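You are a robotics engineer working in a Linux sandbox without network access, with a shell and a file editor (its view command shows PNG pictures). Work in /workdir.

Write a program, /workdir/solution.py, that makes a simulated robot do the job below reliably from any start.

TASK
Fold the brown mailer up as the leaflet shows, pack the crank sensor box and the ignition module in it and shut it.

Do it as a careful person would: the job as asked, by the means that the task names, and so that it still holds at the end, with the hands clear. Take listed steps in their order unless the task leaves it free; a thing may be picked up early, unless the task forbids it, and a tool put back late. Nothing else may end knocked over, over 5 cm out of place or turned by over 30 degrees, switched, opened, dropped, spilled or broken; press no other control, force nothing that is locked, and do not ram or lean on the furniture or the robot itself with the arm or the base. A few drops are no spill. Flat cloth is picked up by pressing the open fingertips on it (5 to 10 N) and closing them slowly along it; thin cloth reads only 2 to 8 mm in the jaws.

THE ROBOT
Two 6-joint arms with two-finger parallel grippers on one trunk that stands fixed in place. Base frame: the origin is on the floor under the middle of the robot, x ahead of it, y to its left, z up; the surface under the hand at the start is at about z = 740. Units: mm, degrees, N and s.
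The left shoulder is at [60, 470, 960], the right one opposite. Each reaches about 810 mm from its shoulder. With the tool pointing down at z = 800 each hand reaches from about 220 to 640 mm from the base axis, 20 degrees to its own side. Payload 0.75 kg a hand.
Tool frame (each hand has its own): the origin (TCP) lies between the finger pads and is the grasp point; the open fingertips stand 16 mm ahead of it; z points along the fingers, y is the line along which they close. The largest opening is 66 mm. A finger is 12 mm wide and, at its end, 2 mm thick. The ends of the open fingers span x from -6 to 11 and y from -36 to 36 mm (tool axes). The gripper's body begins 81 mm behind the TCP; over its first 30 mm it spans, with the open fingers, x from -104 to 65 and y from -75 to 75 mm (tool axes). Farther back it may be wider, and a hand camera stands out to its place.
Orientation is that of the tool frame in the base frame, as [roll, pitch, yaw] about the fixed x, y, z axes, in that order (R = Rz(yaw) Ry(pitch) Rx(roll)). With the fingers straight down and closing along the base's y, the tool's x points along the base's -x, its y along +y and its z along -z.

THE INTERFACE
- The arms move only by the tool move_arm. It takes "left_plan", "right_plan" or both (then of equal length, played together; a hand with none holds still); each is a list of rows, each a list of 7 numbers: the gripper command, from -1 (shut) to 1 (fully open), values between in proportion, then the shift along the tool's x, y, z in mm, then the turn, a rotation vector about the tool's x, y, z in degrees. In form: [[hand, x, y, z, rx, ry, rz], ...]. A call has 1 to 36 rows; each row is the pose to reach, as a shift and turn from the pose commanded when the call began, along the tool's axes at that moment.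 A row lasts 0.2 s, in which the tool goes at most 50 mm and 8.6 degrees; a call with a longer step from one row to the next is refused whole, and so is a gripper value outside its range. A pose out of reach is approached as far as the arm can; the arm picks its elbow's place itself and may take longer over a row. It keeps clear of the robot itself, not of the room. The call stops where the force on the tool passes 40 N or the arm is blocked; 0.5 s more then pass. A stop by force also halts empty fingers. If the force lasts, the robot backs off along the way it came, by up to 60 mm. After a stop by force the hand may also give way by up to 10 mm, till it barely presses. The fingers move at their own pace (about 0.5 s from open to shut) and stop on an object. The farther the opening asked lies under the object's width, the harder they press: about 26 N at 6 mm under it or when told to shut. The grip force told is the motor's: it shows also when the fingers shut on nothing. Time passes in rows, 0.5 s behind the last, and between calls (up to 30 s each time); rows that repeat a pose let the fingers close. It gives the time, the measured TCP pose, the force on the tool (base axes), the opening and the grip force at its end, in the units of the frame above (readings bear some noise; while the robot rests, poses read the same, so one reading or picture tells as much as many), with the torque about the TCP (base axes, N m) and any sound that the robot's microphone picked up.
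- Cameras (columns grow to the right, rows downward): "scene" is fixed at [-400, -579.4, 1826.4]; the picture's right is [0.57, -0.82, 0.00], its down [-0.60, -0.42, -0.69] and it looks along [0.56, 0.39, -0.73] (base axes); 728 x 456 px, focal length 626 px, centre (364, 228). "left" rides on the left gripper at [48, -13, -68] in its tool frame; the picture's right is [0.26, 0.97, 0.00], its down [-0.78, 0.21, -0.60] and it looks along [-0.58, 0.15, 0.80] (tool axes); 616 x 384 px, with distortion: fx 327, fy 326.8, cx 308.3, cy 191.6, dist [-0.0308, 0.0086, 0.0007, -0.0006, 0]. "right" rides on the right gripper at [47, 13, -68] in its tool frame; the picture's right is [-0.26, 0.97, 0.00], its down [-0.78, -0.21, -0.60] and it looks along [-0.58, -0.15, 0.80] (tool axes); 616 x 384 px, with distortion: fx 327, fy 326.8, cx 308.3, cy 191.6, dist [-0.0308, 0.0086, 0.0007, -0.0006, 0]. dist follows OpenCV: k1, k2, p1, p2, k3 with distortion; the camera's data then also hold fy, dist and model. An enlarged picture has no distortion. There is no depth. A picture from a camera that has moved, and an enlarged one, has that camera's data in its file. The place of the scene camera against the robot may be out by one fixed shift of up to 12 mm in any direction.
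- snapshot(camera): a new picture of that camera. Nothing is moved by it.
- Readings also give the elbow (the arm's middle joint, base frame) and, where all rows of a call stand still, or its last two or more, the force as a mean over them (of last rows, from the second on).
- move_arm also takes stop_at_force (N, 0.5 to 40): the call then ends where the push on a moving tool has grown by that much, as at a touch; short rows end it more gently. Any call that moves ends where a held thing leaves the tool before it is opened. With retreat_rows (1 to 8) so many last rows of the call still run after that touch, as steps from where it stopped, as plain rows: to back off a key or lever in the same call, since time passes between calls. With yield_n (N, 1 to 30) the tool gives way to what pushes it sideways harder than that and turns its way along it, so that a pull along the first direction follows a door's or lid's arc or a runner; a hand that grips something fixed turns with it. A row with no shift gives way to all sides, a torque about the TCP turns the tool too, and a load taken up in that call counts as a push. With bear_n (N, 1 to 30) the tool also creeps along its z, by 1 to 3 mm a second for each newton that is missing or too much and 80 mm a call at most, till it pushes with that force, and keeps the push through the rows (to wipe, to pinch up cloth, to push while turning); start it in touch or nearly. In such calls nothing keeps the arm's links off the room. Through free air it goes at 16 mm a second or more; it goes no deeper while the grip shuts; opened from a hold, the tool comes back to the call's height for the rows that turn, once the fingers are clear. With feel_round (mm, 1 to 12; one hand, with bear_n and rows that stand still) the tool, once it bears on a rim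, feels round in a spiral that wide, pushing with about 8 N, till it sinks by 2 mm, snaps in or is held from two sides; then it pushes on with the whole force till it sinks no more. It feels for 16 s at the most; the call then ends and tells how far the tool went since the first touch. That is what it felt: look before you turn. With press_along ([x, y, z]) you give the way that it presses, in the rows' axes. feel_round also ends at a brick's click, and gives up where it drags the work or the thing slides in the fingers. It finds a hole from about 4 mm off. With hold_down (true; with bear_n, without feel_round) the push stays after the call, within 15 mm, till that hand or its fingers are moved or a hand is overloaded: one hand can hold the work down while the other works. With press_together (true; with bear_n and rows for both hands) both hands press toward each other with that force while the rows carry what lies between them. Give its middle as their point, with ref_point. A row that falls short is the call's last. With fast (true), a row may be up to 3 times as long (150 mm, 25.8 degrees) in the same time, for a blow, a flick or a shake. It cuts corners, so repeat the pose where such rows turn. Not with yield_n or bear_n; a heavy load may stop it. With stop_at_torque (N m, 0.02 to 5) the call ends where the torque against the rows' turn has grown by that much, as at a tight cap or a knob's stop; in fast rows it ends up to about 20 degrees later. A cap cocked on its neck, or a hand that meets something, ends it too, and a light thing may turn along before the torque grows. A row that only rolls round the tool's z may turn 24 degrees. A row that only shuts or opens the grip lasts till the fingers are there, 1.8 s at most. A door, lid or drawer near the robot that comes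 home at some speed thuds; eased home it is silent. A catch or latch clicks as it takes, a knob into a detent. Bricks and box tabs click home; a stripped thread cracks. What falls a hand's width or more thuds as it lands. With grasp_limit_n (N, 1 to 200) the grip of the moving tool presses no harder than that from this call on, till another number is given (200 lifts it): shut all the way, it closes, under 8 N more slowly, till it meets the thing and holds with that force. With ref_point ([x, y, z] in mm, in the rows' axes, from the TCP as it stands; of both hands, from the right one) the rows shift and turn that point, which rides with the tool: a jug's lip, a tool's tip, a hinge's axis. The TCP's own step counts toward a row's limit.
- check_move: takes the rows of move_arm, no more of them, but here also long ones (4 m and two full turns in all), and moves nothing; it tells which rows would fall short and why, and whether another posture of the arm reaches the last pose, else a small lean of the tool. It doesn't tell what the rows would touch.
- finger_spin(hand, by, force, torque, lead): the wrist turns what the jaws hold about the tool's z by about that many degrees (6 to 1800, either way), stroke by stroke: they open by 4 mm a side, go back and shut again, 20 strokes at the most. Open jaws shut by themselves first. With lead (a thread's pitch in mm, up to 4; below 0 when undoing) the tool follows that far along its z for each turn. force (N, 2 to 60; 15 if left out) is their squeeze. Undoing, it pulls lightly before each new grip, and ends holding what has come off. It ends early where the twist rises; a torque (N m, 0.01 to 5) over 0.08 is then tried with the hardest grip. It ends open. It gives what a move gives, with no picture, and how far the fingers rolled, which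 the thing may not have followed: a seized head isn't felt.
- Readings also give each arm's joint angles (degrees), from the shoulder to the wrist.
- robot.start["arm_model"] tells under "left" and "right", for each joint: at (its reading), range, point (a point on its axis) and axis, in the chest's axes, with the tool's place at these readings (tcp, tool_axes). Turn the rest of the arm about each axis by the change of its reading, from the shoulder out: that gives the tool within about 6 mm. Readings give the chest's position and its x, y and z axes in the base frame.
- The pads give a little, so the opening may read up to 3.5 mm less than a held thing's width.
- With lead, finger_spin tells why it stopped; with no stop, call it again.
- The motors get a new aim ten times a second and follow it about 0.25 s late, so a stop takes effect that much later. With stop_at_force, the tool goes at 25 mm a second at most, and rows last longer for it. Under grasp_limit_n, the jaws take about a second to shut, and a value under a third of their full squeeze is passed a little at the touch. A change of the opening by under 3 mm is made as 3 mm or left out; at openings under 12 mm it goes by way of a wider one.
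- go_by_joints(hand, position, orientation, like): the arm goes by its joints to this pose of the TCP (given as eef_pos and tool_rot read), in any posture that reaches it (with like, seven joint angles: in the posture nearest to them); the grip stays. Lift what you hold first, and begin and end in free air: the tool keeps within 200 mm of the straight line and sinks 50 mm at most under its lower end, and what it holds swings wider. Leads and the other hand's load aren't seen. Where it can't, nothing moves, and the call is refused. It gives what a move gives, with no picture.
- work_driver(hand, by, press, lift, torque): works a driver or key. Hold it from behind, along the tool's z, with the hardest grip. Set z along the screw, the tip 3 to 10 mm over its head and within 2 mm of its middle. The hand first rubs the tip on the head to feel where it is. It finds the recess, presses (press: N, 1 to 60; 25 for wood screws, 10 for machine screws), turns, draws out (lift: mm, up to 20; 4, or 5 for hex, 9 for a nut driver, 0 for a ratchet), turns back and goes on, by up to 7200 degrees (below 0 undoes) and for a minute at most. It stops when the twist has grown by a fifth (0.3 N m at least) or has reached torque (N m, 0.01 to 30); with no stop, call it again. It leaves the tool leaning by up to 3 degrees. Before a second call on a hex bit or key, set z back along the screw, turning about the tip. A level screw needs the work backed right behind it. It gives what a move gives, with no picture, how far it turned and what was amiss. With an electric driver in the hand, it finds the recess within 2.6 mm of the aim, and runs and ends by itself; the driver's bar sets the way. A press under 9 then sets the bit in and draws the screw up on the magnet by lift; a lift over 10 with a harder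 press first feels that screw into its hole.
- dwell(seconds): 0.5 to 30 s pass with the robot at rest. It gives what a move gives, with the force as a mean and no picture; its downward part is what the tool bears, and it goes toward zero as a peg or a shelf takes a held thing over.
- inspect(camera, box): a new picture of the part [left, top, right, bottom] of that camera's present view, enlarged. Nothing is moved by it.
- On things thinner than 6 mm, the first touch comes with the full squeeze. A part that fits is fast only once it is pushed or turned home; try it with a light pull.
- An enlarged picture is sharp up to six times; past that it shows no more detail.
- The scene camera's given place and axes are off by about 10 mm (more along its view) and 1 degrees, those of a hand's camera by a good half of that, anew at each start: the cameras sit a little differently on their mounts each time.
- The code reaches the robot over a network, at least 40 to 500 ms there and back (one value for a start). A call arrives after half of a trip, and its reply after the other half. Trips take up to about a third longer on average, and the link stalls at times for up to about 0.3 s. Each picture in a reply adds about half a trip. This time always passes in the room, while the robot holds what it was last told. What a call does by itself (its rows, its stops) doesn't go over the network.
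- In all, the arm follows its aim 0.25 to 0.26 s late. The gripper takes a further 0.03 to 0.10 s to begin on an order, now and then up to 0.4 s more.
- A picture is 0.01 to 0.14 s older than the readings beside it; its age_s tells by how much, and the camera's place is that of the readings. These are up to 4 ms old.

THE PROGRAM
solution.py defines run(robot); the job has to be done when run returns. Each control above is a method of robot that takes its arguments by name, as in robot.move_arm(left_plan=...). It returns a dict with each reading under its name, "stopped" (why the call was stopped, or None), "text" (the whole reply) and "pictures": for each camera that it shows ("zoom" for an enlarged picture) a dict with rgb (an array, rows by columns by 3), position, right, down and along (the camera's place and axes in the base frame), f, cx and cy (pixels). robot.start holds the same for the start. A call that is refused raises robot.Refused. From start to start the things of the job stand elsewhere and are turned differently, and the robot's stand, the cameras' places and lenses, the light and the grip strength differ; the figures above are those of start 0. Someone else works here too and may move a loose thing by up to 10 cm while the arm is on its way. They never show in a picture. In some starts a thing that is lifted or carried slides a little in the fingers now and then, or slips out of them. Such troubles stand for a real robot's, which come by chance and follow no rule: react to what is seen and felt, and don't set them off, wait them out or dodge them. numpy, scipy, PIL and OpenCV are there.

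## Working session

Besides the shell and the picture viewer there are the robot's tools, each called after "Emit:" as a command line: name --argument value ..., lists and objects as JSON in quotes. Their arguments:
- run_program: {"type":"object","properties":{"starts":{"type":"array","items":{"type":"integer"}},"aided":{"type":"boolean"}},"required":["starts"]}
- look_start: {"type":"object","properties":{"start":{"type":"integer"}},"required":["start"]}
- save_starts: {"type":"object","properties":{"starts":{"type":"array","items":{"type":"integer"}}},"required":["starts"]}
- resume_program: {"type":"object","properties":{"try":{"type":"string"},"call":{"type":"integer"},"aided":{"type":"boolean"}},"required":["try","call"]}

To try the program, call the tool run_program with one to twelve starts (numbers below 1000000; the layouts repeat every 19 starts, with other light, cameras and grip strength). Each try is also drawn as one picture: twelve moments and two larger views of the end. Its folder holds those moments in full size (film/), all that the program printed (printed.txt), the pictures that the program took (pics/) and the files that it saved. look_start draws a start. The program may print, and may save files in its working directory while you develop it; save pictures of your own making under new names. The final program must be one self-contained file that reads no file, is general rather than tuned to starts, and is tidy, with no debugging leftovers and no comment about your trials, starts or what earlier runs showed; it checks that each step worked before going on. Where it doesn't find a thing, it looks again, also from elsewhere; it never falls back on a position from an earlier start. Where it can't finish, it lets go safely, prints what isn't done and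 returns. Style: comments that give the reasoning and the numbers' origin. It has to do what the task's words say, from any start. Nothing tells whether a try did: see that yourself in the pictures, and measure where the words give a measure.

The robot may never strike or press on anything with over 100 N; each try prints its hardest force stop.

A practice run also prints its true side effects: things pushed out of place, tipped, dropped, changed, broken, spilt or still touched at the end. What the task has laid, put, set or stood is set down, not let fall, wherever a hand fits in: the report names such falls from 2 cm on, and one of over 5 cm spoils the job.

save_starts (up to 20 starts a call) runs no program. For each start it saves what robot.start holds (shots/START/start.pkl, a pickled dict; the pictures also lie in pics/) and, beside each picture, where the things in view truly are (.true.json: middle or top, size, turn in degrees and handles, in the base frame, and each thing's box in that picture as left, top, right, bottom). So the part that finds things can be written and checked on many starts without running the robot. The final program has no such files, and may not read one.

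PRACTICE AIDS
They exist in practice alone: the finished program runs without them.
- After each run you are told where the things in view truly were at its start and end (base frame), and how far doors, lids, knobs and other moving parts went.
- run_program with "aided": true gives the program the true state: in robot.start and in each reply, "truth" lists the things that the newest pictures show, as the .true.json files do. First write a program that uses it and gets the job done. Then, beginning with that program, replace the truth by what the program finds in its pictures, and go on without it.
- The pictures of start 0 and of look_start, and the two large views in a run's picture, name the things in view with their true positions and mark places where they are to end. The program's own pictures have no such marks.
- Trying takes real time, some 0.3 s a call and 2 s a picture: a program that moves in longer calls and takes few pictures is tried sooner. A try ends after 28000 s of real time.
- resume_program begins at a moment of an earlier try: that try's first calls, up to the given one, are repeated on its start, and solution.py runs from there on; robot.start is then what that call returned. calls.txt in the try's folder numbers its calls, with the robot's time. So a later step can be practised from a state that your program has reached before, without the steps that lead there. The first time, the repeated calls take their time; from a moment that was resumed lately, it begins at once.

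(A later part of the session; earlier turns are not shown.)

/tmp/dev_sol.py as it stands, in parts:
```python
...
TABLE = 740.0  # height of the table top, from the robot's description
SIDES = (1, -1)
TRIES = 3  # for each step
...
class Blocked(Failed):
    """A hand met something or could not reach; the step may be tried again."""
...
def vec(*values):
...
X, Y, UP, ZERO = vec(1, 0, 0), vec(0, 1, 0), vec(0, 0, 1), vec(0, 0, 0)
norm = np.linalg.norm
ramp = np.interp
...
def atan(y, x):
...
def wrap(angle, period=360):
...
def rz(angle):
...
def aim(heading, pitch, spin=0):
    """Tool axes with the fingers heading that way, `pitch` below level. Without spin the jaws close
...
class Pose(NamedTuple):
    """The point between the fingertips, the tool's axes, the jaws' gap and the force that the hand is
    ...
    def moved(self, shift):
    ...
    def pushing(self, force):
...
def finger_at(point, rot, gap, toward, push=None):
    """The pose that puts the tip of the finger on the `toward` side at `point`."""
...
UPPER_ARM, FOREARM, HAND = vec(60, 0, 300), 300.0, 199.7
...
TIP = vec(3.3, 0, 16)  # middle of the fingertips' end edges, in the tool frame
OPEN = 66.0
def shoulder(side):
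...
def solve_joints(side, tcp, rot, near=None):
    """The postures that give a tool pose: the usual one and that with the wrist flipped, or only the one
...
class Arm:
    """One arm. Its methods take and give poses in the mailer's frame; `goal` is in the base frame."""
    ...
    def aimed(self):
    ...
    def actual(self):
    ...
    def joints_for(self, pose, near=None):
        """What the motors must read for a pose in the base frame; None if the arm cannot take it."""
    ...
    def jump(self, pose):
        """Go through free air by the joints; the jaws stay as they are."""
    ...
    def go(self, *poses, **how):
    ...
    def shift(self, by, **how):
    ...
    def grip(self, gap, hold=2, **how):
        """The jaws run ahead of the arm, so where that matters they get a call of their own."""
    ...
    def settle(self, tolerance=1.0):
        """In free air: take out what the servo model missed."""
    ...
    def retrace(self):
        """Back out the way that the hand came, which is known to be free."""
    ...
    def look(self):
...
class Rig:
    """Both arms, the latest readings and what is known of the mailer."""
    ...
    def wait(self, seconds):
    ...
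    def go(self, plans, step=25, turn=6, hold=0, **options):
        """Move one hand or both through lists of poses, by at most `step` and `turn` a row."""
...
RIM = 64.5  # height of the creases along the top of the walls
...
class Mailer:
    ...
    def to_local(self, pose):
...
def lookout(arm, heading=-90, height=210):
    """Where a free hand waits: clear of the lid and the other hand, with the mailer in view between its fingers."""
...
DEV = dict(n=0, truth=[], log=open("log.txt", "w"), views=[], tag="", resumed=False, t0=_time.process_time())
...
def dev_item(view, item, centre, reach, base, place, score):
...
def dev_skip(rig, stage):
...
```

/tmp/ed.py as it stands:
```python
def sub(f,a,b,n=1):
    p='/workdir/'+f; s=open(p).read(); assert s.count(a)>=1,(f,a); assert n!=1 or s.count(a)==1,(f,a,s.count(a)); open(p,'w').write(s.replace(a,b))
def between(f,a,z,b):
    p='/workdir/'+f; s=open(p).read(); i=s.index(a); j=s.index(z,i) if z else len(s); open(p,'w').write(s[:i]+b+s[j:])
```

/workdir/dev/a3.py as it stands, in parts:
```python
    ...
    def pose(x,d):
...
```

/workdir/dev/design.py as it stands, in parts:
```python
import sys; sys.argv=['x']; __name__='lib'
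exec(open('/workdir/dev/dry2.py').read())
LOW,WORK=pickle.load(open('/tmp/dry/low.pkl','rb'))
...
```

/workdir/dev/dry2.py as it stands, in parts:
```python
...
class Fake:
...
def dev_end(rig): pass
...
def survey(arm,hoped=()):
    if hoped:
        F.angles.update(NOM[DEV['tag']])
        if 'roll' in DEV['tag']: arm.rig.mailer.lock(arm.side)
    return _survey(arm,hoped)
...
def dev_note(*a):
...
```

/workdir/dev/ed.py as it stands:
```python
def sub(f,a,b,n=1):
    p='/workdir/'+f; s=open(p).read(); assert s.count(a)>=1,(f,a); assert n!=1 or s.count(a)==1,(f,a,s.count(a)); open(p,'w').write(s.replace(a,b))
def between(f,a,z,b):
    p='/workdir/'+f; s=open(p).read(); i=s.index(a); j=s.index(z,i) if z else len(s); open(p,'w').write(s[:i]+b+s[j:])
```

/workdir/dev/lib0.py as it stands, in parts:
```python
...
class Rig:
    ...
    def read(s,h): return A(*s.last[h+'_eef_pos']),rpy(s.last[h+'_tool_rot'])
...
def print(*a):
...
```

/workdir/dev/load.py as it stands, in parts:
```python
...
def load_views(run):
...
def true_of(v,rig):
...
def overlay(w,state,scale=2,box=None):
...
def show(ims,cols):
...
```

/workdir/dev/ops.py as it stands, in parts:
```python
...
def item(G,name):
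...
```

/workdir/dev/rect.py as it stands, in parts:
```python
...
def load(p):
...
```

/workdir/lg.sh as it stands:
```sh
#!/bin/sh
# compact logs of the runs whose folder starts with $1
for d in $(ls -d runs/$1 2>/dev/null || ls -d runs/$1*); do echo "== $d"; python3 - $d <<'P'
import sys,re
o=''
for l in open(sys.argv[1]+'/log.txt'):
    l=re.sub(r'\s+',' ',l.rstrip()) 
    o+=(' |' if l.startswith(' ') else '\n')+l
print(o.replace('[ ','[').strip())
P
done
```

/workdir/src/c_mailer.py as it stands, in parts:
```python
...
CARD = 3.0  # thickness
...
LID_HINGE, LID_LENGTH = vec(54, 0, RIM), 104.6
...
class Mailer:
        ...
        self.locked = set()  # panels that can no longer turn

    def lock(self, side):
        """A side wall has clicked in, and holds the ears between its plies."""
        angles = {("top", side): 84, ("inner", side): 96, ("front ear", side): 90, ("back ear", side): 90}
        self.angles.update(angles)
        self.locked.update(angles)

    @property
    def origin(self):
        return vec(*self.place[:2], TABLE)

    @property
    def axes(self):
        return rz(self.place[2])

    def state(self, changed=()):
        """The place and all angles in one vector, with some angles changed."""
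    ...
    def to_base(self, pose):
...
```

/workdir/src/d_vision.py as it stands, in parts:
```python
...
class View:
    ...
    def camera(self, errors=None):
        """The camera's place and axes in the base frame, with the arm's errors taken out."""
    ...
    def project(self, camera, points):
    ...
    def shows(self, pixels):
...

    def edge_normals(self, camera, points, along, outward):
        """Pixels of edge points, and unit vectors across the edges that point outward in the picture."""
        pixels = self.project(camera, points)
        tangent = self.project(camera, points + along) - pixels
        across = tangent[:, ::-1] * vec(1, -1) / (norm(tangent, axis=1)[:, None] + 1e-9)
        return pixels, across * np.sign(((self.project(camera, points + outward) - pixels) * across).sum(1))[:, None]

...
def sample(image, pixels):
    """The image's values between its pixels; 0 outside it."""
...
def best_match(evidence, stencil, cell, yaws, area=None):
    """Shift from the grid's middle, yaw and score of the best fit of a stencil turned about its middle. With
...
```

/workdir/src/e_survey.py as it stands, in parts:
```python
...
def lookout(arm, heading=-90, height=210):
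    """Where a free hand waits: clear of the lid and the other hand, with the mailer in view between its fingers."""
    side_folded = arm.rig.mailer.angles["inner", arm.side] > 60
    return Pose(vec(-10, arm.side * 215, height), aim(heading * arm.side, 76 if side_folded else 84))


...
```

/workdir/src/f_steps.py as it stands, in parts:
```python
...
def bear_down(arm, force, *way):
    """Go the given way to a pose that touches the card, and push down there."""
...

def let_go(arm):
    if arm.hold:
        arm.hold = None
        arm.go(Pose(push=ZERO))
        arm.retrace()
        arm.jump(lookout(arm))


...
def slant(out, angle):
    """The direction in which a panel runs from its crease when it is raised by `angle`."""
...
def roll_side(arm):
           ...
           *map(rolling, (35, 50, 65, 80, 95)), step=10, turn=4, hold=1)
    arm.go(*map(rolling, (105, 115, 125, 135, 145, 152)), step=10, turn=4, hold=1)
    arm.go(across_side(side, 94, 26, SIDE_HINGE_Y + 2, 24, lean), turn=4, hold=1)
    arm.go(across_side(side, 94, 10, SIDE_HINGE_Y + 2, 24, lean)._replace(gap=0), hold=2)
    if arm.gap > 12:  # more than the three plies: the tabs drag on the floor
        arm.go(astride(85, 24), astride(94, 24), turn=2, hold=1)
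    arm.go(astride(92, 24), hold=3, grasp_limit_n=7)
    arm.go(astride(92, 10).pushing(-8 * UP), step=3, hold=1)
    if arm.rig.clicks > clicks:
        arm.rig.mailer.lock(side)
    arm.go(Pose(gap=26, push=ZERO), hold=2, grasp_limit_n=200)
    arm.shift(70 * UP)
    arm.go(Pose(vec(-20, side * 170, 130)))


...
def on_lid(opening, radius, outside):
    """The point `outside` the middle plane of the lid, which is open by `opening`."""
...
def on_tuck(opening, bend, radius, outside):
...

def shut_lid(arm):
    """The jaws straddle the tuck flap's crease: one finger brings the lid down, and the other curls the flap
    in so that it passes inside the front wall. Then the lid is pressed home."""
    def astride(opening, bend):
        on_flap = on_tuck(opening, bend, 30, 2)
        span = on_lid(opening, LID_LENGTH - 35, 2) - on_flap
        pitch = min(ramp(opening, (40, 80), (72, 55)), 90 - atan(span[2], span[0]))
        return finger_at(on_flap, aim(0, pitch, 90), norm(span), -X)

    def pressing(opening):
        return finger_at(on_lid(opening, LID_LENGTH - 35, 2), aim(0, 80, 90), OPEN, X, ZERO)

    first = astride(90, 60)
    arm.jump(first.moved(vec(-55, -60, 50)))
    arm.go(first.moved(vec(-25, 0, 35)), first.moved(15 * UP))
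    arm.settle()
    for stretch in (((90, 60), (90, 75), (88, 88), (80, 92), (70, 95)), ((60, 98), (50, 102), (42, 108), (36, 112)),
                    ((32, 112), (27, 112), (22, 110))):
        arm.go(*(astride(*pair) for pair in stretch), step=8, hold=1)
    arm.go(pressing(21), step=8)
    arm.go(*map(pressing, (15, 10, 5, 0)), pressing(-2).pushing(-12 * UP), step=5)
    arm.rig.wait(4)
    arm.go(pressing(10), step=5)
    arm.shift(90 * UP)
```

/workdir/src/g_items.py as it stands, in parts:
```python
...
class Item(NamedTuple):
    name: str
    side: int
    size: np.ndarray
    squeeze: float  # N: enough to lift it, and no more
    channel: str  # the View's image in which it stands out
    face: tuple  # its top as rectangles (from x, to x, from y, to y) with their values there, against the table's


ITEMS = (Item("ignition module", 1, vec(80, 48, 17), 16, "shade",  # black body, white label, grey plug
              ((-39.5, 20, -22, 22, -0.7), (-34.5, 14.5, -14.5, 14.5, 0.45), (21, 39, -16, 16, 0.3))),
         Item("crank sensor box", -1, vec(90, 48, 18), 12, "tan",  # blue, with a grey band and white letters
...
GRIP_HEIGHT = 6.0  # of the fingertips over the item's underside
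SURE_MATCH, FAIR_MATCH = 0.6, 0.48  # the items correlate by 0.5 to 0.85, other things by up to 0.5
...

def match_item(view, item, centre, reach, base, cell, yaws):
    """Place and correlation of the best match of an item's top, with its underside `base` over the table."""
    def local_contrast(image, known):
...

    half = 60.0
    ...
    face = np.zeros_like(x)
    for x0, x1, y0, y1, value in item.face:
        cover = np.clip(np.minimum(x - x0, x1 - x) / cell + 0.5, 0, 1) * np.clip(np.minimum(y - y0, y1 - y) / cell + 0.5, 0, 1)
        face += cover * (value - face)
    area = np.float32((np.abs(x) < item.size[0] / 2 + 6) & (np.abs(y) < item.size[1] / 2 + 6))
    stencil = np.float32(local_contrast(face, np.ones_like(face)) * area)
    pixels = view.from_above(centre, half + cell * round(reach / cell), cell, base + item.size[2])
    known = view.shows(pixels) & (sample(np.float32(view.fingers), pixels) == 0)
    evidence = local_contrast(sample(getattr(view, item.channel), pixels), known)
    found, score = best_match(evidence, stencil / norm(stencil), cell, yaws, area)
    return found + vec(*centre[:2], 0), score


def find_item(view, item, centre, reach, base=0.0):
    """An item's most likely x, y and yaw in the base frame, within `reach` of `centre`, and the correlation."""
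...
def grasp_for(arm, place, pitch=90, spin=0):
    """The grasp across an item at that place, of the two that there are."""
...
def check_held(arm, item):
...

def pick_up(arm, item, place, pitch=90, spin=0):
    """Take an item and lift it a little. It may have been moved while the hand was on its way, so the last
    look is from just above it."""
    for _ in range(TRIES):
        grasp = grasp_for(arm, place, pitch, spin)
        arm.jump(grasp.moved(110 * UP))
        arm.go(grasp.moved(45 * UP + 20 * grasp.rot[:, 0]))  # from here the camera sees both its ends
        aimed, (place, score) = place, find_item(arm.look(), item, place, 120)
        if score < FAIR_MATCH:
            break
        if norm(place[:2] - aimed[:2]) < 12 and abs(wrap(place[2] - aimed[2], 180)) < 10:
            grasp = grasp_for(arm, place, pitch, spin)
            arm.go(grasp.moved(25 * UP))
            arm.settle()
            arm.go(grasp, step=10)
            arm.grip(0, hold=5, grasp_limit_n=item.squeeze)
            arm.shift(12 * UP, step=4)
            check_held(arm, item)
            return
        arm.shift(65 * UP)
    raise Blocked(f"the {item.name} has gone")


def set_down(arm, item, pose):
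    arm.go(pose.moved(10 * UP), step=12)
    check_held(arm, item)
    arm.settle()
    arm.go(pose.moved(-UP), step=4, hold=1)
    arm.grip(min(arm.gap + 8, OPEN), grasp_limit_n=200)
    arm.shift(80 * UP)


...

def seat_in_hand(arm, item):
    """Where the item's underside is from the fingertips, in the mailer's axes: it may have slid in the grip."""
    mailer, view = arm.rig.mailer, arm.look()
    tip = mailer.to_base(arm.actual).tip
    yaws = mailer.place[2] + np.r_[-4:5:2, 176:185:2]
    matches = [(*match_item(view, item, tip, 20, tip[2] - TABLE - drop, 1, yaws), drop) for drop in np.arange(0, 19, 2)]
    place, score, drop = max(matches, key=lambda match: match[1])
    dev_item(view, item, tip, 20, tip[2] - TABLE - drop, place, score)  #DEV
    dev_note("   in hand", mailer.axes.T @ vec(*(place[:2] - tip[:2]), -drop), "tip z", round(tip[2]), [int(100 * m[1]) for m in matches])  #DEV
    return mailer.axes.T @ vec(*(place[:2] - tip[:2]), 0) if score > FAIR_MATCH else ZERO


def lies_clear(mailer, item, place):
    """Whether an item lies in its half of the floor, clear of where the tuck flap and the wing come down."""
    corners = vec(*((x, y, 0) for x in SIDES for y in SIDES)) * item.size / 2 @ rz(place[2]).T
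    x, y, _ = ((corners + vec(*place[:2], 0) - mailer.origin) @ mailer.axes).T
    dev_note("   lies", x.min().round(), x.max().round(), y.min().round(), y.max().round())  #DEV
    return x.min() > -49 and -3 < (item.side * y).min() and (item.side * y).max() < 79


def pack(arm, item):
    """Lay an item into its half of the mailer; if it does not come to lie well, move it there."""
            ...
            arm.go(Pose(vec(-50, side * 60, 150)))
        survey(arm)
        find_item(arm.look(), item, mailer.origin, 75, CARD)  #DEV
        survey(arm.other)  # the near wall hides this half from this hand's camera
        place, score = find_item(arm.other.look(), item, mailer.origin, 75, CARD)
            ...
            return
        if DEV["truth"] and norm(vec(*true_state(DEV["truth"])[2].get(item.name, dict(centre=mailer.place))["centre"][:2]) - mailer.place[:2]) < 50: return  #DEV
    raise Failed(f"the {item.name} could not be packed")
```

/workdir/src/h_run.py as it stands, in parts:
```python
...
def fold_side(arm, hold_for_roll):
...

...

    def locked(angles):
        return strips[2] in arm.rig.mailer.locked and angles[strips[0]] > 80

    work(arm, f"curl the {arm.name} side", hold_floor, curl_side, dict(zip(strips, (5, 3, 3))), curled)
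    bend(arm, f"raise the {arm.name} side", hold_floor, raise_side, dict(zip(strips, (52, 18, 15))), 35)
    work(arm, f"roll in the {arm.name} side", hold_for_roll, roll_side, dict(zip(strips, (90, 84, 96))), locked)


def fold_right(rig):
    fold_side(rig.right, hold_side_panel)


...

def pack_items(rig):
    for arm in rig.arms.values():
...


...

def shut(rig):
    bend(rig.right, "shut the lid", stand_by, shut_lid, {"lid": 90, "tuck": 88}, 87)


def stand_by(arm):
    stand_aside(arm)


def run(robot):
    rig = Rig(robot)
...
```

```bash
cd /workdir && cp -r src dev/src_054 && python3 - <<'P'
exec(open('dev/ed.py').read())
# ---- lid
between('src/f_steps.py','def shut_lid(arm):',None,'''def shut_lid(arm):
    """The jaws straddle the tuck flap's crease: one finger curls the flap in so that it passes inside the front
    wall, and the other brings the lid down. Then the first swings out over the wall, and the lid is pressed home."""
    def astride(opening, bend, force=0):  # bending the flap takes 5 N; `force` is that on the lid
        on_flap = on_tuck(opening, bend, 36, 2)
        span = on_lid(opening, LID_LENGTH - 35, 2) - on_flap
        pitch = min(ramp(opening, (45, 80), (76, 55)), 90 - atan(span[2], span[0]))
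        push = 5 * slant(X, 270 - opening + bend) + force * slant(X, 270 - opening)
        return finger_at(on_flap, aim(0, pitch, 90), min(norm(span), OPEN), -X, push)

    def lowering(opening):
        return astride(opening, ramp(opening, (40, 60, 88), (117, 105, 90)), ramp(opening, (32, 45), (6, 0)))

    def pressing(opening, force):
        pitch, gap = ramp(opening, (12, 24), (85, 56)), ramp(opening, (12, 24), (52, 42))
        return finger_at(on_lid(opening, LID_LENGTH - 35, 2), aim(0, pitch, 90), gap, X, force * slant(X, 270 - opening))

    angles = arm.rig.mailer.angles
    opening, bend = 90 - angles["lid"], angles["tuck"] - 4
    first = astride(opening, bend).pushing(ZERO)
    arm.jump(first.moved(vec(-55, -60, 50)))
    arm.go(first.moved(vec(-25, 0, 35)), first.moved(15 * UP))
    arm.settle()
    curled = max(opening - 2, 45)  # any lower, the flap's edge would meet the front wall as it curls
    curling = np.linspace((opening, bend), (curled, ramp(curled, (40, 60, 88), (117, 105, 90))), 6)
    arm.go(first, *(astride(*pair) for pair in curling), *map(lowering, np.linspace(curled, 38, 10)), step=8, hold=1)
    arm.go(*map(lowering, (33, 28, 24)), step=6)
    for force in (6, 10, 14):  # the flap's edge passes the rim at an opening of 31 degrees; the wings rub by then
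        arm.go(astride(24, 117, force), hold=1)
        if arm.actual.tip[2] < arm.aimed.tip[2] + 3:
            break
    arm.go(*(pressing(opening, force) for opening in np.linspace(23, 12, 10)), pressing(6, 12), pressing(0, 16), step=5)
    arm.rig.wait(6)
    arm.go(pressing(0, 0), pressing(10, 0), step=5)
    arm.shift(90 * UP)
''')
sub('src/f_steps.py','def let_go(arm):','''def back_up(arm):
    """Shut fingers stand behind the back wall, since curling the tuck flap pushes the box away."""
    side = arm.side
    arm.jump(Pose(vec(75, side * 190, 110), aim(-115 * side, 30, -90 * side)))
    arm.go(Pose(gap=0), Pose(vec(80, side * 130, 50)), Pose(vec(70, side * 40, 48)))
    arm.settle()
    arm.go(Pose(vec(61, side * 40, 48)), step=4)


def let_go(arm):''')
between('src/h_run.py','def shut(rig):','def run(robot):','''def shut(rig):
    bend(rig.right, "shut the lid", back_up, shut_lid, {"lid": 90, "tuck": 88}, 86)
    let_go(rig.left)


''')
# ---- locked walls
between('src/c_mailer.py','    def lock(self, side):','    @property\n    def origin','''    def lock(self, angles):
        self.angles.update(angles)
        self.locked.update(angles)

''')
sub('src/f_steps.py','''    if arm.rig.clicks > clicks:
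        arm.rig.mailer.lock(side)
''','''    if arm.rig.clicks > clicks:  # the ears are now held between the plies
        arm.rig.mailer.lock({("top", side): 86, ("inner", side): 94, ("front ear", side): 90, ("back ear", side): 90})
''')
sub('src/h_run.py','''    def locked(angles):
        return strips[2] in arm.rig.mailer.locked and angles[strips[0]] > 80
''','''    def locked(angles):  # had the tabs come out again, the wall would have fallen back to some 55 degrees
        return strips[2] in arm.rig.mailer.locked and angles[strips[0]] > 75
''')
sub('src/h_run.py','''dict(zip(strips, (90, 84, 96))), locked)
''','''dict(zip(strips, (90, 86, 94))), locked)
    arm.rig.mailer.lock({strips[0]: 90})
''')
sub('dev/dry2.py',"arm.rig.mailer.lock(arm.side)","arm.rig.mailer.lock({('inner',arm.side):94})")
# ---- items
sub('src/g_items.py','''against the table's

''','''against the table's
    plug: bool = False

''')
sub('src/g_items.py','(21, 39, -16, 16, 0.3))),','(21, 39, -16, 16, 0.3)), plug=True),')
sub('src/g_items.py','def match_item(','''def plug_contrast(view, height, place):
    """How much lighter and bluer it is where the module's plug would be than beside it: 0.4 or more if the
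    plug is there, and under 0.1 at the module's other end."""
    points = vec(*((x, y, 0) for y in (-8, 8, -22, 22) for x in (26, 30, 34))) @ rz(place[2]).T
    pixels = view.project(view.camera(), points + vec(*place[:2], TABLE + height))
    on, beside = sample(view.shade - 2 * view.tan, pixels).reshape(2, -1)
    return np.median(on) - np.median(beside) if view.free(pixels).all() else 0.25


def match_item(''')
sub('src/g_items.py','''    known = view.shows(pixels) & (sample(np.float32(view.fingers), pixels) == 0)
    evidence = local_contrast(sample(getattr(view, item.channel), pixels), known)
    found, score = best_match(evidence, stencil / norm(stencil), cell, yaws, area)
    return found + vec(*centre[:2], 0), score
''','''    evidence = local_contrast(sample(getattr(view, item.channel), pixels), view.free(pixels))
    found, score = best_match(evidence, stencil / norm(stencil), cell, yaws, area)
    place = found + vec(*centre[:2], 0)
    if item.plug:  # body and label match as well when they are turned round their own middle
        turned = place + rz(place[2]) @ vec(-20, 0, 180)
        place = max(place, turned, key=partial(plug_contrast, view, base + item.size[2]))
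    return place, score
''')
sub('src/g_items.py','''        cover = np.clip(np.minimum(x - x0, x1 - x) / cell + 0.5, 0, 1) * np.clip(np.minimum(y - y0, y1 - y) / cell + 0.5, 0, 1)
        face += cover * (value - face)
''','''        depths = np.minimum((x - x0, y - y0), (x1 - x, y1 - y))
        face += np.clip(depths / cell + 0.5, 0, 1).prod(0) * (value - face)
''')
sub('src/d_vision.py','''    def edge_normals(''','''    def free(self, pixels):
        return self.shows(pixels) & (sample(np.float32(self.fingers), pixels) == 0)

    def edge_normals(''')
between('src/g_items.py','def pick_up(','def set_down(','''def pick_up(arm, item, place, pitch=90, spin=0):
    """Take an item and lift it a little. It may be moved while the hand is on its way, so the hand looks
    twice more as it comes down."""
    def look_again(aimed):
        seen, score = find_item(arm.look(), item, aimed, 120)
        if score < FAIR_MATCH:
            raise Blocked(f"the {item.name} has gone")
        return seen, norm(seen[:2] - aimed[:2]) < 12 and abs(wrap(seen[2] - aimed[2], 180)) < 10

    for _ in range(TRIES):
        grasp = grasp_for(arm, place, pitch, spin)
        arm.jump(grasp.moved(110 * UP))
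        arm.go(grasp.moved(45 * UP + 20 * grasp.rot[:, 0]))  # from here the camera sees both its ends
        place, unmoved = look_again(place)
        if unmoved:
            grasp = grasp_for(arm, place, pitch, spin)
            arm.go(grasp.moved(20 * UP))
            arm.settle()
            place, unmoved = look_again(place)
        if unmoved:
            arm.go(grasp, step=10)
            arm.grip(0, hold=5, grasp_limit_n=item.squeeze)
            arm.shift(12 * UP, step=4)
            check_held(arm, item)
            return
        arm.go(grasp.moved(110 * UP))
    raise Blocked(f"the {item.name} keeps moving")


''')
between('src/g_items.py','def seat_in_hand(','def pack(','''def seat_in_hand(arm, item):
    """How far the item's middle is from the fingertips, in the mailer's axes: it may have slid in the grip."""
    mailer, view = arm.rig.mailer, arm.look()
    tip = mailer.to_base(arm.actual).tip
    base, yaws = tip[2] - TABLE - GRIP_HEIGHT, mailer.place[2] + np.r_[-4:5:2, 176:185:2]
    place, score = match_item(view, item, tip, 30, base, 1, yaws)
    dev_item(view, item, tip, 20, base, place, score)  #DEV
    return mailer.axes.T @ vec(*(place[:2] - tip[:2]), 0) if score > FAIR_MATCH else ZERO


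def lies_clear(mailer, item, place):
    """Whether an item lies in its half of the floor, clear of where the tuck flap and the wing come down."""
    corners = vec(*((x, y, 0) for x in SIDES for y in SIDES)) * item.size / 2 @ rz(place[2]).T
    x, y, _ = ((corners + vec(*place[:2], 0) - mailer.origin) @ mailer.axes).T
    dev_note("   lies", x.min().round(), x.max().round(), y.min().round(), y.max().round())  #DEV
    return x.min() > -49 and (item.side * y).mean() > 20 and (item.side * y).max() < 79


''')
sub('src/g_items.py','''        survey(arm)
        find_item(arm.look(), item, mailer.origin, 75, CARD)  #DEV
''','''        arm.jump(lookout(arm))
''')
s=open('src/g_items.py').read()
s=''.join(l for l in s.splitlines(True) if 'if DEV["truth"]' not in l); open('src/g_items.py','w').write(s)
P
python3 dev/dry2.py 12 fast=1 | grep -i "shut\|calls\|BLOCK\|FAIL\|pack\|Error\|Trace"
```

```text
12 shut the lid BLOCKED the right hand cannot reach
12 calls 497 t 909
SHUT THE LID | 1 joint limit 5@12:483
```

```bash
cd /workdir && cat > dev/reach.py <<'P'
"""joint margins of a step for several box places: python3 dev/reach.py side step [angles...]"""
import sys
exec(open('/workdir/dev/dry2.py').read().split("if __name__")[0])
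def margins(side,step,place,angles={}):
    global F
    F=Fake(12,True); F.check=lambda *a:None; rig=Rig(F); rig.mailer.place=vec(*place); rig.mailer.angles.update(angles); arm=rig.arms[side]; Q=[]
    def jf(pose,near=None):
        r=Arm.joints_for(arm,pose,near)
        w=norm(pose.tip-pose.rot@TIP-HAND*pose.rot[:,2]-shoulder(side))
        s=solve_joints(side,pose.tip-pose.rot@TIP,pose.rot,near)
        Q.append((r if r is not None else s[0] if s else np.full(6,np.nan),w,rig.mailer.to_local(pose).tip))
        return r
    arm.joints_for=jf; ok=True
    try: step(arm)
    except Blocked as e: ok=False
    q=np.array([a[0] for a in Q])
    return ok,np.nanmin(q,0).round(),np.nanmax(q,0).round(),round(max(a[1] for a in Q)),'' if ok else Q[-1][2].round()
np.set_printoptions(precision=0)
P
cat > /tmp/t3.py <<'P'
exec(open('/workdir/dev/reach.py').read())
for place in ((390,0,0),(410,0,0),(430,0,0),(410,25,0),(410,0,8),(410,0,-8)):
    print(place,*margins(-1,shut_lid,place,{'tuck':64}))
print(*margins(-1,shut_lid,(410,0,0),{'tuck':55,'lid':52}))
for place in ((390,0,0),(430,0,0),(410,-25,0),(410,0,8),(410,0,-8)): print(place,*margins(1,back_up,place))
P
python3 /tmp/t3.py
```

```text
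(390, 0, 0) False [ 61.  20.  55. -36.  55. 156.] [ 68.  42.  80. -14.  73. 177.] 562 [-23.   0.  88.]
(410, 0, 0) False [  59.   22.   50.  -42.   54. -180.] [ 67.  45.  77. -14.  74. 174.] 571 [-25.   0.  83.]
(430, 0, 0) False [ 57.  24.  44. -41.  53. 151.] [ 65.  47.  74. -13.  75. 177.] 581 [-25.   0.  83.]
(410, 25, 0) False [ 60.  26.  36. -40.  57. 153.] [ 68.  50.  69. -14.  79. 178.] 592 [-25.   0.  83.]
(410, 0, 8) False [ 58.  20.  55. -43.  46. 145.] [ 66.  43.  83. -13.  67. 175.] 563 [-25.  -0.  83.]
(410, 0, -8) False [ 58.  24.  45. 140. -81. -22.] [ 68.  49.  72. 175. -61.   5.] 580 [-40.   0.  79.]
False [  59.   23.   59.  -42.   54. -180.] [ 67.  45.  84. -13.  75. 174.] 555 [-25.   0.  83.]
(390, 0, 0) True [ 13.  45.  60.  59.  71. -36.] [ 29.  61.  80.  66.  82. -26.] 552 
(430, 0, 0) False [ 12.  52.  40.  58.  79. -30.] [ 27.  71.  66.  62.  87. -17.] 588 [70. 40. 48.]
(410, -25, 0) True [ 15.  49.  44.  59.  73. -31.] [ 30.  69.  71.  64.  83. -18.] 582 
(410, 0, 8) True [ 12.  40.  68.  63.  65. -39.] [ 28.  58.  91.  70.  75. -28.] 534 
(410, 0, -8) False [ 14.  60.  38.  55.  91. -27.] [ 20.  71.  50.  57.  96. -24.] 589 [ 80. 130.  50.]
```

```bash
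cd /workdir && python3 - <<'P'
exec(open('dev/ed.py').read())
sub('src/f_steps.py','aim(0, pitch, 90), min','aim(0, pitch, -90), min')
sub('src/f_steps.py','''        return finger_at(on_lid(opening, LID_LENGTH - 35, 2), aim(0, pitch, 90), gap, X, force * slant(X, 270 - opening))
''','''        push = force * slant(X, 270 - opening)
        return finger_at(on_lid(opening, LID_LENGTH - 35, 2), aim(0, pitch, -90), gap, X, push)
''')
sub('src/f_steps.py','aim(-115 * side, 30, -90 * side)','aim(-112 * side, 42, -90 * side)')
sub('src/f_steps.py','Pose(vec(80, side * 130, 50))','Pose(vec(74, side * 130, 55))')
P
python3 /tmp/t3.py; python3 dev/dry2.py 12 fast=1 | grep -i "shut\|calls\|BLOCK\|FAIL\|pack\|Error\|Trace"; python3 dev/t_all.py '054*' kind=item
```

```text
(390, 0, 0) True [ 60.  21.  52. -42.  55. -29.] [69. 47. 78. -4. 84.  2.] 569 
(410, 0, 0) True [ 58.  23.  46. -41.  55. -31.] [67. 50. 75. -4. 86. -0.] 578 
(430, 0, 0) True [ 57.  25.  39. -41.  54. -33.] [65. 53. 72. -4. 89. -3.] 589 
(410, 25, 0) True [ 60.  28.  29. -40.  58. -31.] [68. 56. 67. -4. 94. -3.] 599 
(410, 0, 8) True [ 58.  21.  50. -43.  47. -40.] [66. 48. 81. -4. 84. -5.] 572 
(410, 0, -8) True [ 59.  26.  41. -40.  62. -23.] [68. 52. 70. -5. 89.  4.] 586 
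True [ 58.  24.  46. -41.  55. -31.] [67. 50. 82. -4. 86. -0.] 578 
(390, 0, 0) True [ 16.  39.  64.  51.  63. -29.] [ 32.  56.  84.  55.  73. -18.] 543 
(430, 0, 0) True [ 15.  46.  46.  49.  69. -25.] [ 30.  64.  71.  52.  78. -11.] 578 
(410, -25, 0) True [ 18.  43.  49.  50.  66. -24.] [ 33.  63.  75.  53.  74. -10.] 573 
(410, 0, 8) True [ 15.  34.  70.  55.  56. -29.] [ 31.  53.  94.  59.  66. -17.] 528 
(410, 0, -8) True [ 16.  52.  36.  46.  77. -24.] [ 31.  69.  58.  50.  86. -11.] 592 
12 calls 502 t 917
crank 20 True 5 / 5 q [0.58, 0.62, 0.65] false [] [-1.5  1.2  0.3] [1.2 1.2 0.3] [2.9 3.  0.8]
crank 75 False 5 / 6 q [0.64, 0.65, 0.68] false [0.27] [ 0.6 -3.7  0.3] [0.8 3.  0.3] [1.7 7.  0.8]
crank 75 True 4 / 6 q [0.51, 0.57, 0.62] false [0.29, 0.43] [0.6 1.2 0. ] [0.9 1.9 0.6] [2.  3.8 0.8]
crank 120 True 16 / 16 q [0.72, 0.78, 0.79] false [] [ 0.7  1.1 -0.2] [1.8 1.  0.4] [4.9 2.1 0.8]
crank 260 True 28 / 32 q [0.55, 0.62, 0.66] false [0.36, 0.36, 0.36, 0.36] [-2.3  1.2 -0.2] [2.4 1.8 0.6] [8.6 4.9 2.2]
ignit 20 True 5 / 5 q [0.56, 0.6, 0.62] false [] [-1.1 -2.3  0.3] [2.4 1.6 0.7] [3.8 4.9 1.2]
ignit 75 False 5 / 5 q [0.63, 0.67, 0.72] false [] [0.1 0.2 0.7] [2.3 1.6 0.8] [2.8 3.2 1.5]
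ignit 75 True 4 / 5 q [0.52, 0.55, 0.58] false [0.46] [ 0.5 -2.4  0.6] [1.9 1.5 0.8] [3.  4.1 1.5]
ignit 120 True 11 / 11 q [0.72, 0.74, 0.77] false [] [ 1.3 -2.5 -0.2] [2.1 1.7 0.9] [4.  4.5 1.5]
ignit 260 True 19 / 19 q [0.55, 0.62, 0.65] false [] [-0.3 -1.9 -0.3] [2.1 1.5 0.9] [4.1 3.6 1.8]
```

```bash
cd /workdir && python3 build.py resume=054_start12:562
```

```text
(no output)
```

Emit:
resume_program --try "054_start12" --call 562 --aided true

```text
start 12: the program ran to its end; ended at 1114 s after 66 calls; force stops 0; side effects: none; picture: runs/055_start12/film.png
truly, at the start (base frame, mm): brown mailer middle [349.0, -58.0, 741.0], turned -87.0 degrees; crank sensor box middle [336.0, -364.0, 749.0], turned 153.0 degrees; brown mailer inside top [353.0, -57.0, 743.0], turned -87.0 degrees; ignition module middle [399.0, 300.0, 748.0], turned -128.0 degrees; brown mailer left wall top middle [340.0, 102.0, 742.0], turned to -0.0 degrees (shut 90.0, open 0.0); brown mailer left outer wall middle [342.0, 67.0, 742.0], turned to -0.0 degrees (shut 90.0, open 0.0); brown mailer left inner wall middle [338.0, 136.0, 742.0], turned to -0.0 degrees (shut 90.0, open 0.0); brown mailer left front ear middle [259.0, 51.0, 742.0], turned to -0.0 degrees (shut 90.0, open 0.0); brown mailer left back ear middle [427.0, 60.0, 741.0], turned to 0.0 degrees (shut 90.0, open 0.0); brown mailer front wall middle [264.0, -62.0, 741.0], turned to 0.0 degrees (shut 90.0, open 0.0); brown mailer back wall middle [434.0, -53.0, 741.0], turned to -0.0 degrees (shut 90.0, open 0.0); brown mailer left lid wing middle [513.0, 57.0, 741.0], turned to 0.0 degrees (shut 90.0, open 0.0); brown mailer right inner wall middle [359.0, -252.0, 741.0], turned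 to -0.0 degrees (shut 90.0, open 0.0); brown mailer right wall top middle [358.0, -217.0, 741.0], turned to -0.0 degrees (shut 90.0, open 0.0); brown mailer right outer wall middle [356.0, -183.0, 741.0], turned to -0.0 degrees (shut 90.0, open 0.0); brown mailer right front ear middle [271.0, -176.0, 741.0], turned to -0.0 degrees (shut 90.0, open 0.0)
truly, at the end (base frame, mm): brown mailer middle [422.0, 5.0, 741.0], turned -81.0 degrees; brown mailer inside top [426.0, 6.0, 743.0], turned -81.0 degrees; ignition module middle [422.0, 36.0, 751.0], turned -171.0 degrees; brown mailer left wall top middle [407.0, 94.0, 805.0], turned to 88.8 degrees (shut 90.0, open 0.0); brown mailer right wall top middle [437.0, -84.0, 805.0], turned to 88.5 degrees (shut 90.0, open 0.0); brown mailer left outer wall middle [407.0, 97.0, 773.0], turned to 89.6 degrees (shut 90.0, open 0.0); brown mailer left lid wing middle [410.0, 87.0, 779.0], turned to 89.1 degrees (shut 90.0, open 0.0); brown mailer right outer wall middle [437.0, -87.0, 773.0], turned to 89.6 degrees (shut 90.0, open 0.0); brown mailer left inner wall middle [408.0, 90.0, 774.0], turned to 90.5 degrees (shut 90.0, open 0.0); brown mailer right lid wing middle [437.0, -76.0, 779.0], turned to 89.1 degrees (shut 90.0, open 0.0); brown mailer right inner wall middle [436.0, -80.0, 774.0], turned to 90.8 degrees (shut 90.0, open 0.0); brown mailer left back ear middle [437.0, 99.0, 771.0], turned to 89.5 degrees (shut 90.0, open 0.0); brown mailer right back ear middle [466.0, -79.0, 771.0], turned to 89.5 degrees (shut 90.0, open 0.0); brown mailer lid middle [423.0, 5.0, 802.0], turned to 91.4 degrees (shut 90.0, open 0.0); brown mailer front wall middle [369.0, -4.0, 773.0], turned to 89.4 degrees (shut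 90.0, open 0.0); brown mailer tuck flap middle [372.0, -3.0, 772.0], turned to 88.2 degrees (shut 90.0, open 0.0)
truly, parts that move: brown mailer left wall top turns from 90 (shut) to 0 (open) degrees: -0 at the start, -1.6 to 99 on the way, 88.8 at the end; brown mailer left outer wall turns from 90 (shut) to 0 (open) degrees: -0 at the start, -0.1 to 90.4 on the way, 89.6 at the end; brown mailer left inner wall turns from 90 (shut) to 0 (open) degrees: -0 at the start, -0 to 107.6 on the way, 90.5 at the end; brown mailer left front ear turns from 90 (shut) to 0 (open) degrees: -0 at the start, -27.8 to 156.9 on the way, 89.5 at the end; brown mailer left back ear turns from 90 (shut) to 0 (open) degrees: 0 at the start, -35.7 to 156.7 on the way, 89.5 at the end; brown mailer front wall turns from 90 (shut) to 0 (open) degrees: 0 at the start, 0 to 148.3 on the way, 89.4 at the end; brown mailer back wall turns from 90 (shut) to 0 (open) degrees: -0 at the start, -0 to 150.3 on the way, 91 at the end; brown mailer left lid wing turns from 90 (shut) to 0 (open) degrees: 0 at the start, 0 to 147.3 on the way, 89.1 at the end
```

```bash
cd /workdir; ./lg.sh 055_start12; python3 dev/mv2.py 055_start12 572 630 r "lid,tuck flap,front wall" | cut -c1-130; python3 dev/mv2.py 055_start12 566 574 l
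```

```text
== runs/055_start12
shut the lid (562, 978s) | [571] q0.31 moved [-2.3 -0.4 1.1] err [0.9 -2. 0. ] LWT=84(89) LIW=96(90) | [586] q0.30 moved [-4.4 0.9 -0. ] L=84(92) TF=87 LWT=84(89) LIW=96(90)
shut the lid AGAIN (586, 1027s) | [601] q0.30 moved [10.5 1.6 2.5] L=86(91) TF=85(88) LWT=84(89) LIW=96(90)
shut the lid AGAIN (604, 1067s) | [612] q0.29 L=85(91) LWT=84(89) LIW=96(90) | [625] q0.27 moved [5.6 1.7 5.6] L=93 TF=90 LWT=84(89) LIW=96(90)
END calls 628 t 1114.0 cpu 5 FW=89 BW=90 L=93 TF=90 LFE=90 LBE=90 LLW=88 LOW=88 LWT=84 LIW=96 RFE=90 RBE=90 RLW=87 ROW=92 RWT=84 RIW=96
572 go_b t997 | r aim -12 -214 210 off 1 152 50 F -1 -4 -1 w66 || l=0 tf=62 fw=90 bw@51 1 1  
573 move t998 | r aim 45 -0 222 off 1 -3 3 F -3 -5 -1 w66 || l=0 tf=62 fw=90 bw@51 1 1  
574 move t1000 | r aim 45 -0 222 off -0 2 -0 F -3 -6 -1 w66 || l=0 tf=62 fw=90 bw@51 1 1  
575 move t1001 | r aim 45 -0 222 off 1 -0 -1 F 0 2 0 w66 || l=0 tf=62 fw=90 bw@51 1 1  
576 move t1002 | r aim 45 -0 222 off 1 -0 -4 F 5 7 -1 w66 || l=0 tf=62 fw=90 bw@51 1 1  
577 move t1008 | r aim -18 -0 102 off 10 -4 4 F 3 5 4 w41 || l=40 tf=128 fw=90 bw@51 -0 1  
578 move t1010 | r aim -25 -0 83 off 5 -4 -0 F 1 1 4 w41 || l=62 tf=125 fw=90 bw@51 -0 1  
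579 move t1010 | r aim -25 -0 83 off 4 -4 -0 F -1 0 4 w41 || l=62 tf=125 fw=90 bw@51 -0 1  
580 move t1014 | r aim -42 0 64 off -2 -2 -3 F -3 -1 18 w53 || l=92 tf=88 fw=89 bw@47 1 1  
581 dwel t1021 | r aim -42 0 64 off -2 -2 -3 F -2 -1 18 w53 || l=92 tf=88 fw=89 bw@47 1 1  
582 move t1022 | r aim -40 0 76 off -1 0 -6 F -1 0 -2 w53 || l=92 tf=88 fw=89 bw@47 1 1  
583 move t1024 | r aim -40 0 166 off -0 1 -4 F -1 0 -2 w53 || l=92 tf=88 fw=89 bw@47 1 1  
584 go_b t1026 | r aim -40 0 166 off 31 -213 41 F 4 3 1 w53 || l=92 tf=88 fw=89 bw@47 1 1  
585 move t1027 | r aim -10 -215 210 off -0 1 -1 F 3 2 -0 w66 || l=92 tf=88 fw=89 bw@47 1 1  
587 go_b t1030 | r aim -6 -216 210 off -84 159 -95 F -0 1 1 w66 || l=92 tf=88 fw=89 bw@52 -0 1  
588 move t1032 | r aim -37 -0 72 off 1 -1 3 F -1 -4 1 w56 || l=92 tf=88 fw=89 bw@52 -0 1  
589 move t1033 | r aim -37 -0 72 off 1 2 1 F -1 -3 1 w56 || l=92 tf=88 fw=89 bw@52 -0 1  
590 move t1034 | r aim -37 -0 72 off 0 1 0 F 2 4 -1 w56 || l=92 tf=88 fw=89 bw@52 -0 1  
591 move t1035 | r aim -37 -0 72 off -0 -0 -2 F 1 4 -1 w56 || l=92 tf=88 fw=89 bw@52 -0 1  
592 move t1041 | r aim -18 -0 102 off 5 -5 -9 F 3 5 -1 w42 || l=91 tf=88 fw=90 bw@61 0 1  
593 move t1042 | r aim -25 -0 83 off 2 -6 -8 F 1 2 6 w41 || l=92 tf=88 fw=89 bw@61 0 1  
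594 move t1043 | r aim -25 -0 83 off 2 -6 -8 F 1 1 6 w41 || l=92 tf=88 fw=89 bw@61 0 1  
595 move t1047 | r aim -42 0 64 off -5 -1 -4 F -5 -3 18 w52 || l=92 tf=88 fw=89 bw@62 2 1  
596 dwel t1054 | r aim -42 0 64 off -5 -1 -4 F -4 -2 17 w52 || l=92 tf=88 fw=89 bw@62 2 1  
597 move t1055 | r aim -40 0 76 off -2 -0 -6 F -0 -1 -2 w53 || l=92 tf=88 fw=89 bw@62 3 1  
598 move t1057 | r aim -40 0 166 off -0 -0 -4 F 0 -0 -2 w53 || l=92 tf=88 fw=89 bw@62 3 1  
599 go_b t1058 | r aim -40 0 166 off 31 -212 41 F 3 2 0 w53 || l=91 tf=88 fw=89 bw@62 3 1  
600 move t1060 | r aim -10 -215 210 off 1 0 0 F 4 2 -0 w66 || l=91 tf=88 fw=89 bw@62 3 1  
602 move t1061 | r aim -30 -215 210 off 1 0 1 F 3 2 1 w66 || l=91 tf=88 fw=89 bw@51 -0 1  
603 move t1066 | r aim -30 -215 210 off 1 0 1 F 3 1 -0 w66 || l=91 bw@51 -0 1  
604 go_b t1067 | r aim -30 -215 210 off 1 0 1 F 4 3 0 w66 ||  
605 go_b t1069 | r aim -30 -215 210 off 1 0 1 F 4 2 -0 w66 || l=91 bw@51 -0 1  
606 move t1071 | r aim -30 -215 210 off 1 0 1 F 4 2 -0 w66 || l=91 tf=88 fw=89 bw@51 -0 1  
607 move t1072 | r aim -30 -215 210 off 1 0 1 F 4 2 -0 w66 || l=91 tf=88 fw=89 bw@51 -0 1  
608 move t1073 | r aim -30 -215 210 off 1 0 1 F 3 2 -0 w66 || l=91 tf=88 fw=89 bw@51 -0 1  
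609 move t1074 | r aim -30 -215 210 off 1 0 1 F 3 2 1 w66 || l=91 tf=88 fw=89 bw@51 -0 1  
610 move t1076 | r aim -30 -215 210 off 1 0 1 F 3 2 -1 w66 || l=91 tf=88 fw=89 bw@51 -0 1  
611 go_b t1076 | r aim -30 -215 210 off 17 1 2 F -3 -0 -1 w66 || l=91 tf=88 fw=89 bw@51 -0 1  
613 go_b t1079 | r aim -11 -215 210 off -80 157 -96 F 0 1 2 w66 || l=91 tf=88 fw=89 bw@52 -0 1  
614 move t1081 | r aim -38 -0 71 off 1 -1 2 F -3 -4 1 w56 || l=91 tf=88 fw=89 bw@52 -0 1  
615 move t1082 | r aim -38 -0 71 off 1 0 0 F -2 -4 1 w56 || l=91 tf=88 fw=89 bw@52 -0 1  
616 move t1087 | r aim -18 0 102 off 6 -6 -8 F 4 5 -1 w40 || l=91 tf=88 fw=89 bw@57 6 1  
617 move t1089 | r aim -25 -0 83 off 3 -6 -8 F 2 3 2 w40 || l=92 tf=88 fw=89 bw@57 6 1  
618 move t1090 | r aim -25 -0 83 off 3 -6 -8 F 2 3 1 w40 || l=92 tf=88 fw=89 bw@57 6 1  
619 move t1093 | r aim -42 0 64 off -5 -2 -3 F -4 -4 18 w52 || l=92 tf=88 fw=89 bw@56 6 1  
620 dwel t1100 | r aim -42 0 64 off -5 -2 -3 F -5 -3 18 w52 || l=92 tf=88 fw=89 bw@56 6 1  
621 move t1101 | r aim -40 0 76 off -2 1 -4 F -0 0 -2 w52 || l=92 tf=88 fw=89 bw@57 7 1  
622 move t1103 | r aim -40 0 166 off -0 1 -4 F 0 0 -1 w52 || l=91 tf=88 fw=89 bw@57 7 1  
623 go_b t1104 | r aim -40 0 166 off 32 -213 40 F 4 2 0 w52 || l=91 tf=88 fw=89 bw@56 7 1  
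624 move t1106 | r aim -10 -215 210 off -0 1 -1 F 4 2 -1 w66 || l=91 tf=88 fw=89 bw@56 7 1  
626 move t1107 | r aim -37 -214 210 off 0 1 -1 F 4 2 -0 w66 || l=91 tf=88 fw=89 bw@51 0 1  
627 move t1112 | r aim -37 -214 210 off 0 1 -1 F 3 2 0 w66 || l=91 bw@51 0 1  
628 go_b t1114 | r aim -37 -214 210 off 0 1 -1 F 4 1 1 w66 ||  
566 go_b t989 | l aim -10 215 210 off 84 -25 -96 F -4 1 0 w66  
567 move t992 | l aim 70 40 48 off -1 -3 4 F -5 4 1 w0  
568 move t993 | l aim 70 40 48 off 0 0 0 F -5 2 1 w0  
569 move t994 | l aim 61 40 48 off 1 3 -5 F 7 -3 -3 w0  
570 go_b t995 | l aim 61 40 48 off 1 3 -5 F 6 -2 -1 w0  
572 go_b t997 | l aim 64 39 48 off 1 2 -5 F 7 -3 -2 w0  
573 move t998 | l aim 64 39 48 off 1 2 -5 F 7 -3 -1 w0  
574 move t1000 | l aim 64 39 48 off 1 2 -5 F 6 -4 -2 w0  
```

```bash
cd /workdir && cat > /tmp/t4.py <<'P'
exec(open('/workdir/dev/load.py').read())
V=[v for v in load_views('055_start12') if v['n']==586]
v=V[0]; w=v['make'](); t,k=true_of(v,w.arm.rig)
b=(150,0,450,300)
show([cv2.resize(w.lens['rgb'][b[1]:b[3],b[0]:b[2]],None,fx=2,fy=2,interpolation=cv2.INTER_CUBIC),overlay(w,v['fit'],2,b)],2)
P
python3 /tmp/t4.py
```

```text
(no output)
```

View /tmp/m.png

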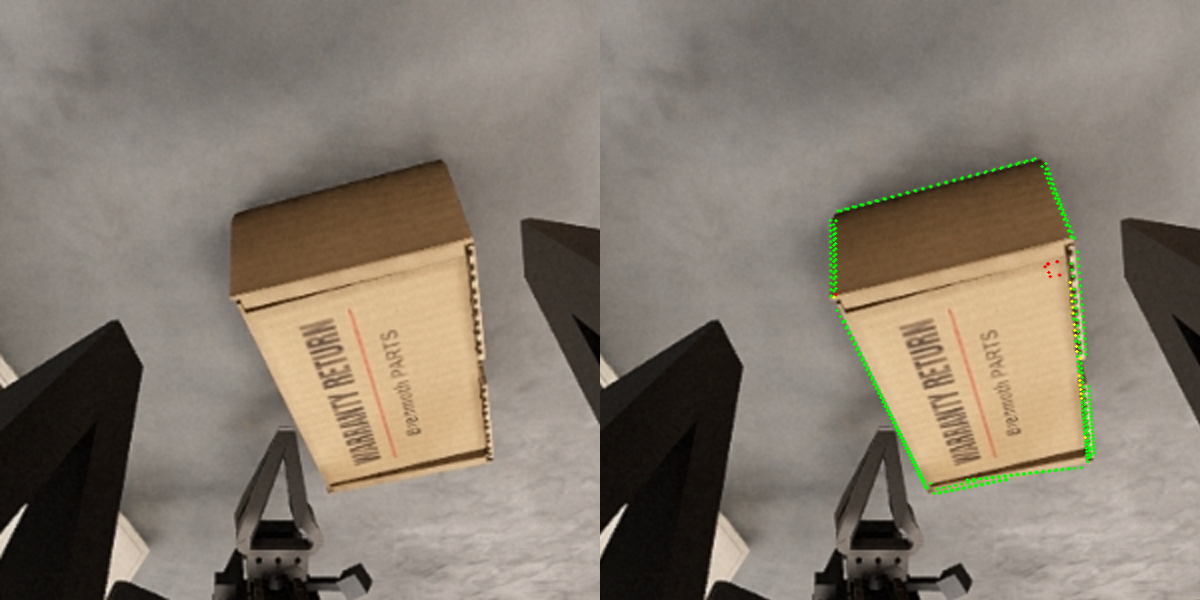

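```bash
cd /workdir && python3 - <<'P'
exec(open('dev/ed.py').read())
sub('src/f_steps.py','''    def astride(opening, bend, force=0):  # bending the flap takes 5 N; `force` is that on the lid
''','''    def astride(opening, bend, force=0):  # `force` is that on the lid
''')
sub('src/f_steps.py','push = 5 * slant(X, 270 - opening + bend)','push = 3 * slant(X, 270 - opening + bend)')
sub('src/f_steps.py','''    def lowering(opening):
        return astride(opening, ramp(opening, (40, 60, 88), (117, 105, 90)), ramp(opening, (32, 45), (6, 0)))
''','''    def curl(opening):  # at 115 degrees the flap's edge passes 9 mm inside the wall
        return ramp(opening, (33, 60, 88), (115, 102, 90))

    def lowering(opening):
        return astride(opening, curl(opening), ramp(opening, (32, 45), (6, 0)))
''')
sub('src/f_steps.py','(curled, ramp(curled, (40, 60, 88), (117, 105, 90)))','(curled, curl(curled))')
sub('src/f_steps.py','astride(24, 117, force)','astride(24, curl(24), force)')
s=open('src/f_steps.py').read()
s+='''

def press_lid(arm):
    rot = aim(0, 70)
    bear_down(arm, 18, Pose(vec(-40, arm.side * 100, 150), rot, OPEN), Pose(vec(-40, 0, 130)), Pose(vec(-40, 0, RIM)))
    arm.rig.wait(6)
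    arm.retrace()
'''
open('src/f_steps.py','w').write(s)
sub('src/e_survey.py','''    side_folded = arm.rig.mailer.angles["inner", arm.side] > 60
    return Pose(vec(-10, arm.side * 215, height), aim(heading * arm.side, 76 if side_folded else 84))
''','''    angles = arm.rig.mailer.angles
    pitch = 76 if angles["inner", arm.side] > 60 else 84
    if angles["lid"] > 75:  # only a low view tells a lid that is home from one that is nearly so
        pitch, height = 44, height - 50
    return Pose(vec(-10, arm.side * 215, height), aim(heading * arm.side, pitch))
''')
between('src/h_run.py','def fold_right(rig):','def pack_items','''def fold_sides(rig):
    fold_side(rig.right, hold_side_panel)
    fold_side(rig.left, hold_near_wall)


''')
between('src/h_run.py','def shut(rig):',None,'''def shut(rig):
    bend(rig.right, "shut the lid", back_up, shut_lid, {"lid": 90, "tuck": 88}, 76)
    let_go(rig.left)
    survey(rig.right, {"lid": 91})
    bend(rig.right, "press the lid home", None, press_lid, {"lid": 91}, 86)


def clear_hands(rig):
    for arm in rig.arms.values():
        try:
            let_go(arm)
            if arm.aimed.tip[2] < 120:
                arm.go(Pose(push=ZERO), Pose(vec(*arm.aimed.tip[:2], 120)))
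        except Failed as failure:
            print(f"The {arm.name} hand may not be clear:", failure)


STAGES = ((calibrate, "measure the blank"), (clear_table, "put the goods aside"), (crease_walls, "crease the walls"),
          (fold_walls, "fold the front and back wall"), (fold_ears, "fold the ears"),
          (fold_sides, "roll in the side walls"), (pack_items, "pack the goods"),
          (fold_flaps, "fold the tuck flap and the wings"), (shut, "shut the lid"))


def run(robot):
    rig = Rig(robot)
    for number, (stage, _) in enumerate(STAGES):
        if dev_skip(rig, stage):  #DEV
            continue  #DEV
        try:
            stage(rig)
        except Failed as failure:
            print(f"Stopped: {failure}. Not done:", ", ".join(name for _, name in STAGES[number:]))
            dev_note("FAILED", failure)  #DEV
            break
    else:
        print("The mailer is folded, packed and shut.")
    clear_hands(rig)
    dev_end(rig)  #DEV
''')
P
python3 dev/dry2.py 12 fast=1 | grep -i "shut\|calls\|BLOCK\|FAIL\|pack\|Error\|Trace\|press"; python3 build.py
```

```text
The mailer is folded, packed and shut.
12 calls 504 t 919
```

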